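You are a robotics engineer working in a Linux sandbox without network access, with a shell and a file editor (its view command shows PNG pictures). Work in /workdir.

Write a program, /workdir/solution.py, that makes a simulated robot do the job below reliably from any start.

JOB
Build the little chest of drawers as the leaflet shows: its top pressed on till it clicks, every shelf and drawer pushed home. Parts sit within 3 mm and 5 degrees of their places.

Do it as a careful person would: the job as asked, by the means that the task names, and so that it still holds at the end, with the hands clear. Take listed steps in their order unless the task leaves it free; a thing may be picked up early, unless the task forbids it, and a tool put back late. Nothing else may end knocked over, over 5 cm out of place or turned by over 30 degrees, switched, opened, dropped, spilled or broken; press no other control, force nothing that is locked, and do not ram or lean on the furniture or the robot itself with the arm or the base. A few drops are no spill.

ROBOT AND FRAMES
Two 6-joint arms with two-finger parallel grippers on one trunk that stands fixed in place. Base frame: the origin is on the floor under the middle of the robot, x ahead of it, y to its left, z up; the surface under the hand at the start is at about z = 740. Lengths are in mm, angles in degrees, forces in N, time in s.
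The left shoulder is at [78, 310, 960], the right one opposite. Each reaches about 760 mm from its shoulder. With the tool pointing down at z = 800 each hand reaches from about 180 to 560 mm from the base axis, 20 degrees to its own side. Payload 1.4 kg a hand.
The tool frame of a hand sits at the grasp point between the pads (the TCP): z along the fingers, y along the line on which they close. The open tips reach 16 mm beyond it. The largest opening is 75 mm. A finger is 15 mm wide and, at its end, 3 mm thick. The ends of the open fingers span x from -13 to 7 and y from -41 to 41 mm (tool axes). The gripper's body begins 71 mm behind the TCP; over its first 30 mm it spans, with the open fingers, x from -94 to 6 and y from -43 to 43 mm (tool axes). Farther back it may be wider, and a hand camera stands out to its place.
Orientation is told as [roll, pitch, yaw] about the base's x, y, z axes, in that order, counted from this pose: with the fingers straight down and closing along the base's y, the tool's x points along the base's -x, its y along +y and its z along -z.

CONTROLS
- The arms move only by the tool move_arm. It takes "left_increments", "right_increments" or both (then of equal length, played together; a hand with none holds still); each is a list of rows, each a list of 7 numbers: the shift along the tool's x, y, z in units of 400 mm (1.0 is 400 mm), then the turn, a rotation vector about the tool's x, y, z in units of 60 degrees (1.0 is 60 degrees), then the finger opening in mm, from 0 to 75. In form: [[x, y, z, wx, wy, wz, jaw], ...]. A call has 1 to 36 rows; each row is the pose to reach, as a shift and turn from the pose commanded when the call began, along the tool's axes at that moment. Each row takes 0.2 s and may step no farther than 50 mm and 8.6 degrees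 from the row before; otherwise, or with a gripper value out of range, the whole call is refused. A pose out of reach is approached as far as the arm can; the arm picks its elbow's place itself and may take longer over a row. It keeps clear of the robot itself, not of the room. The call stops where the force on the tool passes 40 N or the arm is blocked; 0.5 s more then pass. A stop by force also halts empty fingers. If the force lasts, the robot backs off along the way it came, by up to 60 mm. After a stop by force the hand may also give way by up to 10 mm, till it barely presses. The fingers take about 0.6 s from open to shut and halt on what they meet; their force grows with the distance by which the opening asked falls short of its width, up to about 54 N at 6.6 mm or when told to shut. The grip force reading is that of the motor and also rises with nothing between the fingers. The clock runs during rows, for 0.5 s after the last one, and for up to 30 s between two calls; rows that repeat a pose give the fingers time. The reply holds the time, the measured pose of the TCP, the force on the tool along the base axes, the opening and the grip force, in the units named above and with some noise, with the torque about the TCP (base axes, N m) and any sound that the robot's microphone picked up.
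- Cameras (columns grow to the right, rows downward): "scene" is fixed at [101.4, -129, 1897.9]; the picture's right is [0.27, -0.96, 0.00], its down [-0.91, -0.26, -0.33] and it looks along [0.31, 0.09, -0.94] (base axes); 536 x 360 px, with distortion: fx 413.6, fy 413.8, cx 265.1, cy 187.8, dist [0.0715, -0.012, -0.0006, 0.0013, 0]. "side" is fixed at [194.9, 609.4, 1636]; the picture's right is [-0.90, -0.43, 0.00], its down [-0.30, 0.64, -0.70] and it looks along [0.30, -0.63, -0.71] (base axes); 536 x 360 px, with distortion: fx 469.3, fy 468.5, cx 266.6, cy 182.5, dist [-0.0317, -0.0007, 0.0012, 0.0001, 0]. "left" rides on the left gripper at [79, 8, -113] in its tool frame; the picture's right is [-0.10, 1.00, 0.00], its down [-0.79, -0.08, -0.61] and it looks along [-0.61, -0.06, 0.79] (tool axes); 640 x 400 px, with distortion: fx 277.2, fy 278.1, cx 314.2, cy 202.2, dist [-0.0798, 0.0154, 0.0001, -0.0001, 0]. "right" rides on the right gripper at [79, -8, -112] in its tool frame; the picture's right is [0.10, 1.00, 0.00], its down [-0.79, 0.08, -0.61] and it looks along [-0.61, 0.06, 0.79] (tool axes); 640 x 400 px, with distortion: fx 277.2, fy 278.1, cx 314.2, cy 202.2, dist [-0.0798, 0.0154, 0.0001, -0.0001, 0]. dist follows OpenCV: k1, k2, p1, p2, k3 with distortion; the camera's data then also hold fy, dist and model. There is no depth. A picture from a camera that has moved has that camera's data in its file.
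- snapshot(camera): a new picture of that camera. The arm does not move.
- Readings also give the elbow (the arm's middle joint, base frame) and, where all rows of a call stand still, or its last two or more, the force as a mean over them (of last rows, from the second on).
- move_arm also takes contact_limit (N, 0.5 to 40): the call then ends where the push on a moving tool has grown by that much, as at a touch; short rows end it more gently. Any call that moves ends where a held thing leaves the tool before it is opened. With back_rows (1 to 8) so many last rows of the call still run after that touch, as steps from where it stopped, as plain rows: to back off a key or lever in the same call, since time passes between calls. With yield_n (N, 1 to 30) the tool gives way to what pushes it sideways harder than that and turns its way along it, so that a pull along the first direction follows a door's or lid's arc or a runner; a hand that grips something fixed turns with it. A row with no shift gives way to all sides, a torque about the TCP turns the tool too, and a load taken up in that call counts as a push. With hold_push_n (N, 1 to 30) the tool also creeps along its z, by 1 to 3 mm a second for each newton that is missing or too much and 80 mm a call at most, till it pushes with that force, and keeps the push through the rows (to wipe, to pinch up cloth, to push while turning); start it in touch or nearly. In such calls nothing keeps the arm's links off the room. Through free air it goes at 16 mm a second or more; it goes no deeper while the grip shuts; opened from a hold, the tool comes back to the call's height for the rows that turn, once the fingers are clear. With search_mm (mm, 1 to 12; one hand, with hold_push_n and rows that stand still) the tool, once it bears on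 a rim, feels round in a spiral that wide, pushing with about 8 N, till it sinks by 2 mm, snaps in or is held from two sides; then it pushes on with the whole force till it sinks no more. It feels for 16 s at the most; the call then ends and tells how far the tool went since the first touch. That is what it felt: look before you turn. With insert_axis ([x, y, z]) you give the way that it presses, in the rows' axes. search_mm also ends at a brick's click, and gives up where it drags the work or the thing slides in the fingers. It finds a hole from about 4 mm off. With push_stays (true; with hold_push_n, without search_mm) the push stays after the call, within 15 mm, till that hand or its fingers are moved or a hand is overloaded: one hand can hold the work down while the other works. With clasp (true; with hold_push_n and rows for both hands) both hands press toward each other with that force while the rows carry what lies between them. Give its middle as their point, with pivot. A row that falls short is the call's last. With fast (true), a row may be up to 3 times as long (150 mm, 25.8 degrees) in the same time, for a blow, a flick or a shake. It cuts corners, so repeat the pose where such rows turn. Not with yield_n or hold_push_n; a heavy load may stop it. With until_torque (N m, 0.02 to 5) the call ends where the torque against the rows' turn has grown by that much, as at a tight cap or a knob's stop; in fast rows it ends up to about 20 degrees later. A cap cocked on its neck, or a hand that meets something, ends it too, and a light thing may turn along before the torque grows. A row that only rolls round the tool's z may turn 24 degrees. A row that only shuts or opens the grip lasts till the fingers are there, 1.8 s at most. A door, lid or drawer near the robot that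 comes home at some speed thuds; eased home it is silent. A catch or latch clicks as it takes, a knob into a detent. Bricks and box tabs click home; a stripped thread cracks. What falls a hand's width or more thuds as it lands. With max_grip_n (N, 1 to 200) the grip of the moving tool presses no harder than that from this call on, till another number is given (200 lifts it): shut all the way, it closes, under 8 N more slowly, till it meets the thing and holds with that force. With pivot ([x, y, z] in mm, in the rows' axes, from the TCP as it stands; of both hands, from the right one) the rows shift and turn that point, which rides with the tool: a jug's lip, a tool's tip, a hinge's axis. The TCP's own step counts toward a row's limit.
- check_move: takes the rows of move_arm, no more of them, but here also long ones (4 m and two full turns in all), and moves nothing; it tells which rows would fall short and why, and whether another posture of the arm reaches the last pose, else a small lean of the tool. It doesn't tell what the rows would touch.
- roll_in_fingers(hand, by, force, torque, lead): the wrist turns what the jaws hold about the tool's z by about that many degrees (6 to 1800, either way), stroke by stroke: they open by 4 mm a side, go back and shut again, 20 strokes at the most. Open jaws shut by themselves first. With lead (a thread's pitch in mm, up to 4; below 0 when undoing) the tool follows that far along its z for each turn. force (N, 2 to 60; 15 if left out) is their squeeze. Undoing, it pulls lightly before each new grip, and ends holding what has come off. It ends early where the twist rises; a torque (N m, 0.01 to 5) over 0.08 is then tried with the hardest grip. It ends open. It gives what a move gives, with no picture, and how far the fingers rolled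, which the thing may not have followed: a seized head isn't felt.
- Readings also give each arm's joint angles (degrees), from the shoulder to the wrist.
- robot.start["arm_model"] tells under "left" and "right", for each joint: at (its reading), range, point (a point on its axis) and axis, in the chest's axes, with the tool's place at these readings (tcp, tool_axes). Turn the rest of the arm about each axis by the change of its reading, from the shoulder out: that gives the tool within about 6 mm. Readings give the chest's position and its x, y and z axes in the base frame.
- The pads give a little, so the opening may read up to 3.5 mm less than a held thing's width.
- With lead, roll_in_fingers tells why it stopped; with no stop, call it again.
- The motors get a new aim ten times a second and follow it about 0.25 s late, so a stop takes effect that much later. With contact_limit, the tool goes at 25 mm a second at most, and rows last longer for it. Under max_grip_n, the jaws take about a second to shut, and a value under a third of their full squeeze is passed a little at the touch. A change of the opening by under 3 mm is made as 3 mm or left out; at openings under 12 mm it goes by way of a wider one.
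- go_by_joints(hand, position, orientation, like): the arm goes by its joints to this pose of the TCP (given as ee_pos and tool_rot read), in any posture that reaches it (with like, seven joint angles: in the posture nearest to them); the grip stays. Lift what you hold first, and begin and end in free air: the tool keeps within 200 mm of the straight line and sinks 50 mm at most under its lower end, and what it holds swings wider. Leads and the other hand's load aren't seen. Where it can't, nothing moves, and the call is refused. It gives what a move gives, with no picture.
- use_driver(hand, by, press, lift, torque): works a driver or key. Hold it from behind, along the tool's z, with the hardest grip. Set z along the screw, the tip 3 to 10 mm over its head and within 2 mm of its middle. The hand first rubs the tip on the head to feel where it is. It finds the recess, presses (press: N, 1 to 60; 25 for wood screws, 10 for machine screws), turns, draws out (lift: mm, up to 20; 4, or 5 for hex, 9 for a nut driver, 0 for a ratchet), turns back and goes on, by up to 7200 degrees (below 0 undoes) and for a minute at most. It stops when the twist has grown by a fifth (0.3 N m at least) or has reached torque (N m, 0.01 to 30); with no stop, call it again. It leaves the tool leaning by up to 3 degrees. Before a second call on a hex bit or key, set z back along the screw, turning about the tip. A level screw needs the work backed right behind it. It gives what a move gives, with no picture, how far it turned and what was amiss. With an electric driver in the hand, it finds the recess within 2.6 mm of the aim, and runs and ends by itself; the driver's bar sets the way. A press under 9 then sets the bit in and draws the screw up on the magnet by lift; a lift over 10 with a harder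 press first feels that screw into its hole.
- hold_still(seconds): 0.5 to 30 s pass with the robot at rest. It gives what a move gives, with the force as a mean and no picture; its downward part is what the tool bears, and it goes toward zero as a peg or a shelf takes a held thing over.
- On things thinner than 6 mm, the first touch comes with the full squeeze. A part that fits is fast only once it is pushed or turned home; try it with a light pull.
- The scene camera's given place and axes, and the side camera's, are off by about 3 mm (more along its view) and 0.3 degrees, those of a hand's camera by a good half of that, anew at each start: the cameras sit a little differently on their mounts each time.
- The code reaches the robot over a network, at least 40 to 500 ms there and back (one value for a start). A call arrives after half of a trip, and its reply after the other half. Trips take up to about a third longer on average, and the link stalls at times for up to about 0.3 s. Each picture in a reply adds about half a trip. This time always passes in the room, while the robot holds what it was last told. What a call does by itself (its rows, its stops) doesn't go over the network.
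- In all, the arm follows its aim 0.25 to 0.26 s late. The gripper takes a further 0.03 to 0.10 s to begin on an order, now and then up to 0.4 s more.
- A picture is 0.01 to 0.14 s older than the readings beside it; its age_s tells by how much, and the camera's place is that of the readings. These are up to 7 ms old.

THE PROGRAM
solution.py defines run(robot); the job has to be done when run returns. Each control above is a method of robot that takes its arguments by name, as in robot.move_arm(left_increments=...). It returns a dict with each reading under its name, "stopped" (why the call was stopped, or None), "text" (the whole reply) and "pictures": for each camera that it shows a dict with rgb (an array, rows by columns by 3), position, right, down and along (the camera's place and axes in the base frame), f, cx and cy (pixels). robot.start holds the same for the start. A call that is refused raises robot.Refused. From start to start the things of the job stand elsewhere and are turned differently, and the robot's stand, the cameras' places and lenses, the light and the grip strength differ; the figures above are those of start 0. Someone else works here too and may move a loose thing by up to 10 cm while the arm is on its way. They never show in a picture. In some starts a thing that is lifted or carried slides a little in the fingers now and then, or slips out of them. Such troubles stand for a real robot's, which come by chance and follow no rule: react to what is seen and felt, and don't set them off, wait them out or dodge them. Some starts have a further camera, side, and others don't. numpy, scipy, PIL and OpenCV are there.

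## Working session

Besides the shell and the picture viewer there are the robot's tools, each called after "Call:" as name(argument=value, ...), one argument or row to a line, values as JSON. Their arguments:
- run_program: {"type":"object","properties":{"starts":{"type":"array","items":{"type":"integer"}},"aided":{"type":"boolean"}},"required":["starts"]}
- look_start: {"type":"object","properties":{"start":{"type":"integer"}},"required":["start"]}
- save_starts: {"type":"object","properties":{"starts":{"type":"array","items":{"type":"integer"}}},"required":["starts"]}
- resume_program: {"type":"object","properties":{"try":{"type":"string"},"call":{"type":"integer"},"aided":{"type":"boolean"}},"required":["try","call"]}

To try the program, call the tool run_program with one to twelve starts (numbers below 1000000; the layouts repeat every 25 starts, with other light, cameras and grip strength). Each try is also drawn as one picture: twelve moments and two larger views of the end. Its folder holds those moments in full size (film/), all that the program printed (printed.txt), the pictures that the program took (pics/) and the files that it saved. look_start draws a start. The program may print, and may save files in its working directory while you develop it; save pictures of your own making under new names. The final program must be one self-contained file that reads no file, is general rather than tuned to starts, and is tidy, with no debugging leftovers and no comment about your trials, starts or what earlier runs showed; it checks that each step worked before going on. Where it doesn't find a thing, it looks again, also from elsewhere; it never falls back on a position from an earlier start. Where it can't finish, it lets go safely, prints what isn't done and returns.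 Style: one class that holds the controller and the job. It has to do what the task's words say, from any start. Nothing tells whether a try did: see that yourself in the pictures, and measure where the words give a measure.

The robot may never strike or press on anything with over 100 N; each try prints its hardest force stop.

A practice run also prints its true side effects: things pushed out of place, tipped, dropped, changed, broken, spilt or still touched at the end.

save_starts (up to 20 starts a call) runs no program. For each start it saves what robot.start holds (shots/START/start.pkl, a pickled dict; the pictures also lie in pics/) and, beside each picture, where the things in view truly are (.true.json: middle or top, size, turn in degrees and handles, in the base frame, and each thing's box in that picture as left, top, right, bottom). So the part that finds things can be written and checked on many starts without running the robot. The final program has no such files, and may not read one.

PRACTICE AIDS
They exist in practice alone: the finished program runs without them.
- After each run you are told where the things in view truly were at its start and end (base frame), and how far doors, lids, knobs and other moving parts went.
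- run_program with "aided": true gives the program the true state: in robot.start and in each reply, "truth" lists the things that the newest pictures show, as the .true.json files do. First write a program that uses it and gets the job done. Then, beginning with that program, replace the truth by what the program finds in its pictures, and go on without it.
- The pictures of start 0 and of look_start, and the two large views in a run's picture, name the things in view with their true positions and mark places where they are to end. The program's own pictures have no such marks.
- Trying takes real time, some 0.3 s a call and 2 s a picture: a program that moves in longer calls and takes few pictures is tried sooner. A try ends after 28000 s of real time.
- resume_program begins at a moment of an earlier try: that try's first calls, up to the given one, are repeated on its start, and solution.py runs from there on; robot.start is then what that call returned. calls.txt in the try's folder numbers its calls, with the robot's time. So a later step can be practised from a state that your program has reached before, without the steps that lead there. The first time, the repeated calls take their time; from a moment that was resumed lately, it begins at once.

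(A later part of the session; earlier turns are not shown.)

Call:
run_program(
  starts=[2171,2173,2174,2177,2179,2182,2184,2186,2189,2191],
  aided=true,
)

```text
start 2171: the program ran to its end; ended at 2482 s after 1058 calls; force stops 0; side effects: none; picture: runs/035_start2171/film.png
truly, at the start (base frame, mm): chest side middle [506.0, 278.0, 833.0], turned -90.0 degrees; chest divider middle [500.0, 234.0, 833.0], turned -90.0 degrees; chest side middle [506.0, 190.0, 833.0], turned -90.0 degrees; chest back panel middle [500.0, 317.0, 820.0], turned 0.0 degrees; chest shelf middle [325.0, 300.0, 761.0], turned -90.0 degrees; chest shelf middle [325.0, 214.0, 761.0], turned -90.0 degrees; chest shelf middle [325.0, 128.0, 761.0], turned -90.0 degrees; chest shelf middle [325.0, 42.0, 761.0], turned -90.0 degrees; blue screw drawer middle [267.0, -489.0, 768.0], turned 158.0 degrees; blue screw drawer middle [492.0, -260.0, 768.0], turned -90.0 degrees; yellow screw drawer middle [300.0, -264.0, 768.0], turned -176.0 degrees; yellow screw drawer middle [511.0, -458.0, 768.0], turned -95.0 degrees; red screw drawer middle [493.0, -345.0, 768.0], turned -90.0 degrees; red screw drawer middle [376.0, -441.0, 768.0], turned 3.0 degrees; chest top middle [495.0, 77.0, 771.0], turned 0.0 degrees; hinge box middle [310.0, -735.0, 748.0], turned -6.0 degrees
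truly, at the end (base frame, mm): chest side middle [535.0, -42.0, 835.0], turned -135.0 degrees; chest divider middle [484.0, -84.0, 835.0], turned -135.0 degrees; chest side middle [441.0, -135.0, 835.0], turned -135.0 degrees; chest back panel middle [528.0, -129.0, 838.0], turned -135.0 degrees; chest shelf middle [508.0, -62.0, 861.0], turned -135.0 degrees; chest shelf middle [461.0, -108.0, 861.0], turned -135.0 degrees; chest shelf middle [508.0, -62.0, 815.0], turned -135.0 degrees; chest shelf middle [461.0, -108.0, 815.0], turned -135.0 degrees; blue screw drawer middle [456.0, -104.0, 792.0], turned -135.0 degrees; blue screw drawer middle [503.0, -57.0, 792.0], turned -135.0 degrees; yellow screw drawer middle [456.0, -104.0, 837.0], turned -135.0 degrees; yellow screw drawer middle [503.0, -57.0, 837.0], turned -135.0 degrees; red screw drawer middle [504.0, -57.0, 883.0], turned -135.0 degrees; red screw drawer middle [456.0, -104.0, 883.0], turned -135.0 degrees; chest top middle [483.0, -84.0, 926.0], turned 45.0 degrees; hinge box middle [310.0, -735.0, 748.0], turned -6.0 degrees

start 2173: the program ran to its end; ended at 1942 s after 875 calls; force stops 0; side effects: none; picture: runs/035_start2173/film.png
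truly, at the start (base frame, mm): chest side middle [556.0, 178.0, 833.0], turned -90.0 degrees; chest divider middle [550.0, 134.0, 833.0], turned -90.0 degrees; chest side middle [556.0, 90.0, 833.0], turned -90.0 degrees; chest back panel middle [550.0, 217.0, 820.0], turned 0.0 degrees; chest shelf middle [375.0, 200.0, 761.0], turned -90.0 degrees; chest shelf middle [375.0, 114.0, 761.0], turned -90.0 degrees; chest shelf middle [375.0, 28.0, 761.0], turned -90.0 degrees; chest shelf middle [375.0, -58.0, 761.0], turned -90.0 degrees; blue screw drawer middle [383.0, -530.0, 768.0], turned -90.0 degrees; blue screw drawer middle [542.0, -360.0, 768.0], turned -90.0 degrees; yellow screw drawer middle [313.0, -180.0, 768.0], turned -5.0 degrees; yellow screw drawer middle [564.0, -526.0, 768.0], turned -91.0 degrees; red screw drawer middle [458.0, -607.0, 768.0], turned 86.0 degrees; red screw drawer middle [379.0, -425.0, 768.0], turned 44.0 degrees; chest top middle [545.0, -23.0, 771.0], turned 0.0 degrees; chest parts board middle [465.0, -200.0, 755.0], turned -90.0 degrees
truly, at the end (base frame, mm): chest side middle [590.0, -117.0, 835.0], turned -137.0 degrees; chest divider middle [538.0, -158.0, 835.0], turned -137.0 degrees; chest side middle [494.0, -207.0, 835.0], turned -137.0 degrees; chest back panel middle [581.0, -203.0, 838.0], turned -137.0 degrees; chest shelf middle [563.0, -135.0, 861.0], turned -137.0 degrees; chest shelf middle [514.0, -180.0, 861.0], turned -137.0 degrees; chest shelf middle [563.0, -136.0, 815.0], turned -137.0 degrees; chest shelf middle [515.0, -181.0, 815.0], turned -137.0 degrees; blue screw drawer middle [558.0, -130.0, 792.0], turned -137.0 degrees; blue screw drawer middle [509.0, -176.0, 792.0], turned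 -137.0 degrees; yellow screw drawer middle [558.0, -130.0, 837.0], turned -137.0 degrees; yellow screw drawer middle [510.0, -176.0, 837.0], turned -137.0 degrees; red screw drawer middle [559.0, -130.0, 883.0], turned -137.0 degrees; red screw drawer middle [510.0, -176.0, 883.0], turned -137.0 degrees; chest top middle [538.0, -157.0, 926.0], turned 43.0 degrees

start 2174: the program ran to its end; ended at 2221 s after 1001 calls; force stops 0; side effects: none; picture: runs/035_start2174/film.png
truly, at the start (base frame, mm): chest side middle [556.0, 228.0, 833.0], turned -90.0 degrees; chest divider middle [550.0, 184.0, 833.0], turned -90.0 degrees; chest side middle [556.0, 140.0, 833.0], turned -90.0 degrees; chest back panel middle [550.0, 267.0, 820.0], turned 0.0 degrees; chest shelf middle [375.0, 250.0, 761.0], turned -90.0 degrees; chest shelf middle [375.0, 164.0, 761.0], turned -90.0 degrees; chest shelf middle [375.0, 78.0, 761.0], turned -90.0 degrees; chest shelf middle [375.0, -8.0, 761.0], turned -90.0 degrees; blue screw drawer middle [351.0, -516.0, 768.0], turned 78.0 degrees; blue screw drawer middle [392.0, -157.0, 768.0], turned -171.0 degrees; yellow screw drawer middle [369.0, -295.0, 768.0], turned 90.0 degrees; yellow screw drawer middle [518.0, -516.0, 768.0], turned -161.0 degrees; red screw drawer middle [543.0, -395.0, 768.0], turned -90.0 degrees; red screw drawer middle [383.0, -395.0, 768.0], turned -90.0 degrees; chest top middle [545.0, 27.0, 771.0], turned 0.0 degrees; chest parts board middle [465.0, -150.0, 755.0], turned -90.0 degrees
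truly, at the end (base frame, mm): chest side middle [598.0, -75.0, 835.0], turned -139.0 degrees; chest divider middle [544.0, -113.0, 835.0], turned -139.0 degrees; chest side middle [498.0, -161.0, 835.0], turned -139.0 degrees; chest back panel middle [586.0, -160.0, 838.0], turned -139.0 degrees; chest shelf middle [570.0, -93.0, 861.0], turned -139.0 degrees; chest shelf middle [520.0, -136.0, 861.0], turned -139.0 degrees; chest shelf middle [569.0, -92.0, 815.0], turned -139.0 degrees; chest shelf middle [520.0, -135.0, 815.0], turned -139.0 degrees; blue screw drawer middle [566.0, -87.0, 792.0], turned -139.0 degrees; blue screw drawer middle [516.0, -130.0, 792.0], turned -139.0 degrees; yellow screw drawer middle [565.0, -87.0, 837.0], turned -139.0 degrees; yellow screw drawer middle [516.0, -130.0, 837.0], turned -139.0 degrees; red screw drawer middle [566.0, -88.0, 883.0], turned -139.0 degrees; red screw drawer middle [516.0, -131.0, 883.0], turned -139.0 degrees; chest top middle [544.0, -113.0, 926.0], turned 41.0 degrees

start 2177: the program ran to its end; ended at 2638 s after 1166 calls; force stops 0; side effects: none; picture: runs/035_start2177/film.png
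truly, at the start (base frame, mm): chest side middle [556.0, 178.0, 833.0], turned -90.0 degrees; chest divider middle [550.0, 134.0, 833.0], turned -90.0 degrees; chest side middle [556.0, 90.0, 833.0], turned -90.0 degrees; chest back panel middle [550.0, 217.0, 820.0], turned 0.0 degrees; chest shelf middle [375.0, 200.0, 761.0], turned -90.0 degrees; chest shelf middle [375.0, 114.0, 761.0], turned -90.0 degrees; chest shelf middle [375.0, 28.0, 761.0], turned -90.0 degrees; chest shelf middle [375.0, -58.0, 761.0], turned -90.0 degrees; blue screw drawer middle [316.0, -536.0, 768.0], turned 164.0 degrees; blue screw drawer middle [542.0, -360.0, 768.0], turned -90.0 degrees; yellow screw drawer middle [382.0, -360.0, 768.0], turned -90.0 degrees; yellow screw drawer middle [545.0, -560.0, 768.0], turned 149.0 degrees; red screw drawer middle [543.0, -445.0, 768.0], turned -90.0 degrees; red screw drawer middle [340.0, -206.0, 768.0], turned 12.0 degrees; chest top middle [545.0, -23.0, 771.0], turned 0.0 degrees; chest parts board middle [465.0, -200.0, 755.0], turned -90.0 degrees
truly, at the end (base frame, mm): chest side middle [584.0, -112.0, 835.0], turned -135.0 degrees; chest divider middle [533.0, -154.0, 835.0], turned -135.0 degrees; chest side middle [490.0, -205.0, 835.0], turned -135.0 degrees; chest back panel middle [577.0, -198.0, 838.0], turned -135.0 degrees; chest shelf middle [557.0, -131.0, 861.0], turned -135.0 degrees; chest shelf middle [511.0, -178.0, 861.0], turned -135.0 degrees; chest shelf middle [557.0, -132.0, 815.0], turned -135.0 degrees; chest shelf middle [511.0, -178.0, 815.0], turned -135.0 degrees; blue screw drawer middle [553.0, -126.0, 792.0], turned -135.0 degrees; blue screw drawer middle [505.0, -174.0, 792.0], turned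 -135.0 degrees; yellow screw drawer middle [505.0, -174.0, 837.0], turned -135.0 degrees; yellow screw drawer middle [552.0, -126.0, 837.0], turned -135.0 degrees; red screw drawer middle [505.0, -174.0, 883.0], turned -135.0 degrees; red screw drawer middle [553.0, -127.0, 883.0], turned -135.0 degrees; chest top middle [533.0, -154.0, 926.0], turned -135.0 degrees

start 2179: the program ran to its end; ended at 1762 s after 844 calls; force stops 0; side effects: none; picture: runs/035_start2179/film.png
truly, at the start (base frame, mm): chest side middle [556.0, 178.0, 833.0], turned -90.0 degrees; chest divider middle [550.0, 134.0, 833.0], turned -90.0 degrees; chest side middle [556.0, 90.0, 833.0], turned -90.0 degrees; chest back panel middle [550.0, 217.0, 820.0], turned 0.0 degrees; chest shelf middle [375.0, 200.0, 761.0], turned -90.0 degrees; chest shelf middle [375.0, 114.0, 761.0], turned -90.0 degrees; chest shelf middle [375.0, 28.0, 761.0], turned -90.0 degrees; chest shelf middle [375.0, -58.0, 761.0], turned -90.0 degrees; blue screw drawer middle [374.0, -317.0, 768.0], turned 43.0 degrees; blue screw drawer middle [542.0, -360.0, 768.0], turned -90.0 degrees; yellow screw drawer middle [336.0, -173.0, 768.0], turned 73.0 degrees; yellow screw drawer middle [582.0, -555.0, 768.0], turned -179.0 degrees; red screw drawer middle [543.0, -445.0, 768.0], turned -90.0 degrees; red screw drawer middle [383.0, -445.0, 768.0], turned -90.0 degrees; chest top middle [545.0, -23.0, 771.0], turned 0.0 degrees; chest plinth middle [530.0, -210.0, 761.0], turned -90.0 degrees
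truly, at the end (base frame, mm): chest side middle [580.0, -109.0, 835.0], turned -134.0 degrees; chest divider middle [530.0, -152.0, 835.0], turned -134.0 degrees; chest side middle [488.0, -204.0, 835.0], turned -134.0 degrees; chest back panel middle [575.0, -195.0, 838.0], turned -134.0 degrees; chest shelf middle [553.0, -129.0, 861.0], turned -134.0 degrees; chest shelf middle [508.0, -176.0, 861.0], turned -134.0 degrees; chest shelf middle [553.0, -129.0, 815.0], turned -134.0 degrees; chest shelf middle [507.0, -176.0, 815.0], turned -135.0 degrees; blue screw drawer middle [549.0, -124.0, 792.0], turned -134.0 degrees; blue screw drawer middle [502.0, -172.0, 792.0], turned -134.0 degrees; yellow screw drawer middle [548.0, -124.0, 837.0], turned -134.0 degrees; yellow screw drawer middle [503.0, -172.0, 837.0], turned -134.0 degrees; red screw drawer middle [502.0, -172.0, 883.0], turned -134.0 degrees; red screw drawer middle [549.0, -124.0, 883.0], turned -134.0 degrees; chest top middle [530.0, -152.0, 926.0], turned 46.0 degrees

start 2182: the program ran to its end; ended at 2311 s after 1026 calls; force stops 0; side effects: none; picture: runs/035_start2182/film.png
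truly, at the start (base frame, mm): chest side middle [506.0, 328.0, 833.0], turned -90.0 degrees; chest divider middle [500.0, 284.0, 833.0], turned -90.0 degrees; chest side middle [506.0, 240.0, 833.0], turned -90.0 degrees; chest back panel middle [500.0, 367.0, 820.0], turned 0.0 degrees; chest shelf middle [325.0, 350.0, 761.0], turned -90.0 degrees; chest shelf middle [325.0, 264.0, 761.0], turned -90.0 degrees; chest shelf middle [325.0, 178.0, 761.0], turned -90.0 degrees; chest shelf middle [325.0, 92.0, 761.0], turned -90.0 degrees; blue screw drawer middle [296.0, -428.0, 768.0], turned 61.0 degrees; blue screw drawer middle [493.0, -210.0, 768.0], turned -90.0 degrees; yellow screw drawer middle [298.0, -200.0, 768.0], turned 58.0 degrees; yellow screw drawer middle [496.0, -458.0, 768.0], turned -142.0 degrees; red screw drawer middle [494.0, -345.0, 768.0], turned -90.0 degrees; red screw drawer middle [333.0, -295.0, 768.0], turned -90.0 degrees; chest top middle [523.0, 114.0, 771.0], turned -178.0 degrees; chest parts board middle [415.0, -50.0, 755.0], turned -90.0 degrees
truly, at the end (base frame, mm): chest side middle [557.0, -26.0, 835.0], turned -140.0 degrees; chest divider middle [503.0, -64.0, 835.0], turned -140.0 degrees; chest side middle [456.0, -111.0, 835.0], turned -140.0 degrees; chest back panel middle [543.0, -112.0, 838.0], turned -140.0 degrees; chest shelf middle [529.0, -44.0, 861.0], turned -140.0 degrees; chest shelf middle [479.0, -86.0, 861.0], turned -140.0 degrees; chest shelf middle [529.0, -44.0, 815.0], turned -140.0 degrees; chest shelf middle [478.0, -86.0, 815.0], turned -140.0 degrees; blue screw drawer middle [524.0, -38.0, 792.0], turned 40.0 degrees; blue screw drawer middle [474.0, -81.0, 792.0], turned -140.0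 degrees; yellow screw drawer middle [525.0, -38.0, 837.0], turned -140.0 degrees; yellow screw drawer middle [474.0, -81.0, 837.0], turned -140.0 degrees; red screw drawer middle [474.0, -81.0, 883.0], turned -140.0 degrees; red screw drawer middle [525.0, -38.0, 883.0], turned -140.0 degrees; chest top middle [503.0, -64.0, 926.0], turned -140.0 degrees; hinge box middle [310.0, -685.0, 748.0], turned -6.0 degrees

start 2184: the program ran to its end; ended at 2559 s after 1003 calls; force stops 0; side effects: none; picture: runs/035_start2184/film.png
truly, at the start (base frame, mm): chest side middle [506.0, 278.0, 833.0], turned -90.0 degrees; chest divider middle [500.0, 234.0, 833.0], turned -90.0 degrees; chest side middle [506.0, 190.0, 833.0], turned -90.0 degrees; chest back panel middle [500.0, 317.0, 820.0], turned 0.0 degrees; chest shelf middle [325.0, 300.0, 761.0], turned -90.0 degrees; chest shelf middle [325.0, 214.0, 761.0], turned -90.0 degrees; chest shelf middle [325.0, 128.0, 761.0], turned -90.0 degrees; chest shelf middle [325.0, 42.0, 761.0], turned -90.0 degrees; blue screw drawer middle [299.0, -419.0, 768.0], turned 93.0 degrees; blue screw drawer middle [492.0, -260.0, 768.0], turned -90.0 degrees; yellow screw drawer middle [324.0, -179.0, 768.0], turned 42.0 degrees; yellow screw drawer middle [384.0, -530.0, 768.0], turned -47.0 degrees; red screw drawer middle [493.0, -345.0, 768.0], turned -90.0 degrees; red screw drawer middle [322.0, -336.0, 768.0], turned 93.0 degrees; chest top middle [495.0, 77.0, 771.0], turned 0.0 degrees; chest plinth middle [480.0, -110.0, 761.0], turned -90.0 degrees
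truly, at the end (base frame, mm): chest side middle [535.0, -53.0, 835.0], turned -136.0 degrees; chest divider middle [483.0, -95.0, 835.0], turned -136.0 degrees; chest side middle [441.0, -145.0, 835.0], turned -136.0 degrees; chest back panel middle [527.0, -140.0, 838.0], turned -136.0 degrees; chest shelf middle [507.0, -73.0, 861.0], turned -136.0 degrees; chest shelf middle [461.0, -119.0, 861.0], turned -136.0 degrees; chest shelf middle [507.0, -73.0, 815.0], turned -136.0 degrees; chest shelf middle [461.0, -118.0, 815.0], turned -136.0 degrees; blue screw drawer middle [503.0, -67.0, 792.0], turned -136.0 degrees; blue screw drawer middle [456.0, -114.0, 792.0], turned -136.0 degrees; yellow screw drawer middle [456.0, -113.0, 837.0], turned -136.0 degrees; yellow screw drawer middle [503.0, -68.0, 837.0], turned -135.0 degrees; red screw drawer middle [456.0, -114.0, 883.0], turned -136.0 degrees; red screw drawer middle [504.0, -67.0, 883.0], turned -136.0 degrees; chest top middle [483.0, -95.0, 926.0], turned 44.0 degrees; hinge box middle [310.0, -735.0, 748.0], turned -6.0 degrees

start 2186: the program ran to its end; ended at 2253 s after 894 calls; force stops 0; side effects: none; picture: runs/035_start2186/film.png
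truly, at the start (base frame, mm): chest side middle [556.0, 278.0, 833.0], turned -90.0 degrees; chest divider middle [550.0, 234.0, 833.0], turned -90.0 degrees; chest side middle [556.0, 190.0, 833.0], turned -90.0 degrees; chest back panel middle [550.0, 317.0, 820.0], turned 0.0 degrees; chest shelf middle [375.0, 300.0, 761.0], turned -90.0 degrees; chest shelf middle [375.0, 214.0, 761.0], turned -90.0 degrees; chest shelf middle [375.0, 128.0, 761.0], turned -90.0 degrees; chest shelf middle [375.0, 42.0, 761.0], turned -90.0 degrees; blue screw drawer middle [364.0, -351.0, 768.0], turned 71.0 degrees; blue screw drawer middle [542.0, -260.0, 768.0], turned -90.0 degrees; yellow screw drawer middle [371.0, -157.0, 768.0], turned 37.0 degrees; yellow screw drawer middle [515.0, -454.0, 768.0], turned -153.0 degrees; red screw drawer middle [543.0, -345.0, 768.0], turned -90.0 degrees; red screw drawer middle [352.0, -512.0, 768.0], turned 93.0 degrees; chest top middle [545.0, 77.0, 771.0], turned 0.0 degrees; chest parts board middle [465.0, -100.0, 755.0], turned -90.0 degrees
truly, at the end (base frame, mm): chest side middle [585.0, -23.0, 835.0], turned -134.0 degrees; chest divider middle [535.0, -66.0, 835.0], turned -134.0 degrees; chest side middle [494.0, -118.0, 835.0], turned -134.0 degrees; chest back panel middle [581.0, -109.0, 838.0], turned -134.0 degrees; chest shelf middle [559.0, -43.0, 861.0], turned -134.0 degrees; chest shelf middle [513.0, -91.0, 861.0], turned -134.0 degrees; chest shelf middle [559.0, -43.0, 815.0], turned -134.0 degrees; chest shelf middle [514.0, -91.0, 815.0], turned -134.0 degrees; blue screw drawer middle [554.0, -38.0, 792.0], turned -134.0 degrees; blue screw drawer middle [509.0, -86.0, 792.0], turned -134.0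 degrees; yellow screw drawer middle [554.0, -38.0, 837.0], turned -134.0 degrees; yellow screw drawer middle [509.0, -86.0, 837.0], turned -134.0 degrees; red screw drawer middle [555.0, -38.0, 883.0], turned -134.0 degrees; red screw drawer middle [509.0, -86.0, 883.0], turned -134.0 degrees; chest top middle [535.0, -66.0, 926.0], turned 46.0 degrees; hinge box middle [360.0, -735.0, 748.0], turned -6.0 degrees

start 2189: the program ran to its end; ended at 2033 s after 823 calls; force stops 0; side effects: none; picture: runs/035_start2189/film.png
truly, at the start (base frame, mm): chest side middle [556.0, 178.0, 833.0], turned -90.0 degrees; chest divider middle [550.0, 134.0, 833.0], turned -90.0 degrees; chest side middle [556.0, 90.0, 833.0], turned -90.0 degrees; chest back panel middle [550.0, 217.0, 820.0], turned 0.0 degrees; chest shelf middle [375.0, 200.0, 761.0], turned -90.0 degrees; chest shelf middle [375.0, 114.0, 761.0], turned -90.0 degrees; chest shelf middle [375.0, 28.0, 761.0], turned -90.0 degrees; chest shelf middle [375.0, -58.0, 761.0], turned -90.0 degrees; blue screw drawer middle [389.0, -576.0, 768.0], turned -69.0 degrees; blue screw drawer middle [355.0, -179.0, 768.0], turned -6.0 degrees; yellow screw drawer middle [364.0, -337.0, 768.0], turned 170.0 degrees; yellow screw drawer middle [542.0, -560.0, 768.0], turned -36.0 degrees; red screw drawer middle [556.0, -363.0, 768.0], turned 61.0 degrees; red screw drawer middle [383.0, -445.0, 768.0], turned -90.0 degrees; chest top middle [545.0, -23.0, 771.0], turned 0.0 degrees; chest parts board middle [465.0, -200.0, 755.0], turned -90.0 degrees
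truly, at the end (base frame, mm): chest side middle [576.0, -97.0, 835.0], turned -128.0 degrees; chest divider middle [531.0, -145.0, 835.0], turned -128.0 degrees; chest side middle [495.0, -200.0, 835.0], turned -128.0 degrees; chest back panel middle [580.0, -184.0, 838.0], turned -128.0 degrees; chest shelf middle [552.0, -120.0, 861.0], turned -128.0 degrees; chest shelf middle [512.0, -171.0, 861.0], turned -128.0 degrees; chest shelf middle [552.0, -120.0, 815.0], turned -128.0 degrees; chest shelf middle [512.0, -171.0, 815.0], turned -128.0 degrees; blue screw drawer middle [547.0, -116.0, 792.0], turned -128.0 degrees; blue screw drawer middle [506.0, -168.0, 792.0], turned -128.0 degrees; yellow screw drawer middle [547.0, -116.0, 837.0], turned -128.0 degrees; yellow screw drawer middle [506.0, -168.0, 837.0], turned -128.0 degrees; red screw drawer middle [506.0, -168.0, 883.0], turned -128.0 degrees; red screw drawer middle [546.0, -116.0, 883.0], turned -128.0 degrees; chest top middle [531.0, -145.0, 926.0], turned 52.0 degrees

start 2191: the program ran to its end; ended at 1600 s after 763 calls; force stops 0; side effects: none; picture: runs/035_start2191/film.png
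truly, at the start (base frame, mm): chest side middle [556.0, 228.0, 833.0], turned -90.0 degrees; chest divider middle [550.0, 184.0, 833.0], turned -90.0 degrees; chest side middle [556.0, 140.0, 833.0], turned -90.0 degrees; chest back panel middle [550.0, 267.0, 820.0], turned 0.0 degrees; chest shelf middle [375.0, 250.0, 761.0], turned -90.0 degrees; chest shelf middle [375.0, 164.0, 761.0], turned -90.0 degrees; chest shelf middle [375.0, 78.0, 761.0], turned -90.0 degrees; chest shelf middle [375.0, -8.0, 761.0], turned -90.0 degrees; blue screw drawer middle [332.0, -493.0, 768.0], turned -69.0 degrees; blue screw drawer middle [542.0, -310.0, 768.0], turned -90.0 degrees; yellow screw drawer middle [336.0, -170.0, 768.0], turned -114.0 degrees; yellow screw drawer middle [564.0, -546.0, 768.0], turned 167.0 degrees; red screw drawer middle [543.0, -395.0, 768.0], turned -90.0 degrees; red screw drawer middle [395.0, -323.0, 768.0], turned 57.0 degrees; chest top middle [545.0, 27.0, 771.0], turned 0.0 degrees; chest parts board middle [465.0, -150.0, 755.0], turned -90.0 degrees
truly, at the end (base frame, mm): chest side middle [583.0, -110.0, 835.0], turned -138.0 degrees; chest divider middle [529.0, -149.0, 835.0], turned -138.0 degrees; chest side middle [485.0, -198.0, 835.0], turned -138.0 degrees; chest back panel middle [572.0, -196.0, 838.0], turned -138.0 degrees; chest shelf middle [555.0, -128.0, 861.0], turned -138.0 degrees; chest shelf middle [506.0, -172.0, 861.0], turned -138.0 degrees; chest shelf middle [555.0, -129.0, 815.0], turned -138.0 degrees; chest shelf middle [506.0, -173.0, 815.0], turned -138.0 degrees; blue screw drawer middle [550.0, -123.0, 792.0], turned -138.0 degrees; blue screw drawer middle [502.0, -167.0, 792.0], turned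 -138.0 degrees; yellow screw drawer middle [502.0, -167.0, 837.0], turned -138.0 degrees; yellow screw drawer middle [551.0, -123.0, 837.0], turned -138.0 degrees; red screw drawer middle [543.0, -395.0, 768.0], turned -90.0 degrees; red screw drawer middle [142.0, -181.0, 65.0], turned -63.0 degrees; chest top middle [529.0, -149.0, 926.0], turned 42.0 degrees; hinge box middle [360.0, -785.0, 748.0], turned -6.0 degrees
Not done: slide a red drawer in, and all that follows.
```

```bash
cd /workdir && ls && wc -c s/* && ls runs | tail -12
```

```text
build.sh
cmp.py
core.py
dev.py
ed.py
fitall.py
fitarm.py
fiterr.py
fitgeo.py
fitk.py
geo.py
lg.sh
mont.py
off.py
pics
reach.py
runs
s
s_018
s_023
s_031
s_034
shots
solution.py
src
start0
t1.py
t_edges.py
t_scene.py
t_site.py
tmp
tools_truth.py
view.py
x.py
 23437 s/a_geometry.py
  9279 s/b_pictures.py
 15259 s/c_arms.py
 29496 s/d_seeing.py
  9643 s/e_paths.py
 25342 s/f_hands.py
  9967 s/g_job.py
    50 s/h_run.py
122473 total
034_start2167
034_start2168
035_start2171
035_start2173
035_start2174
035_start2177
035_start2179
035_start2182
035_start2184
035_start2186
035_start2189
035_start2191
```

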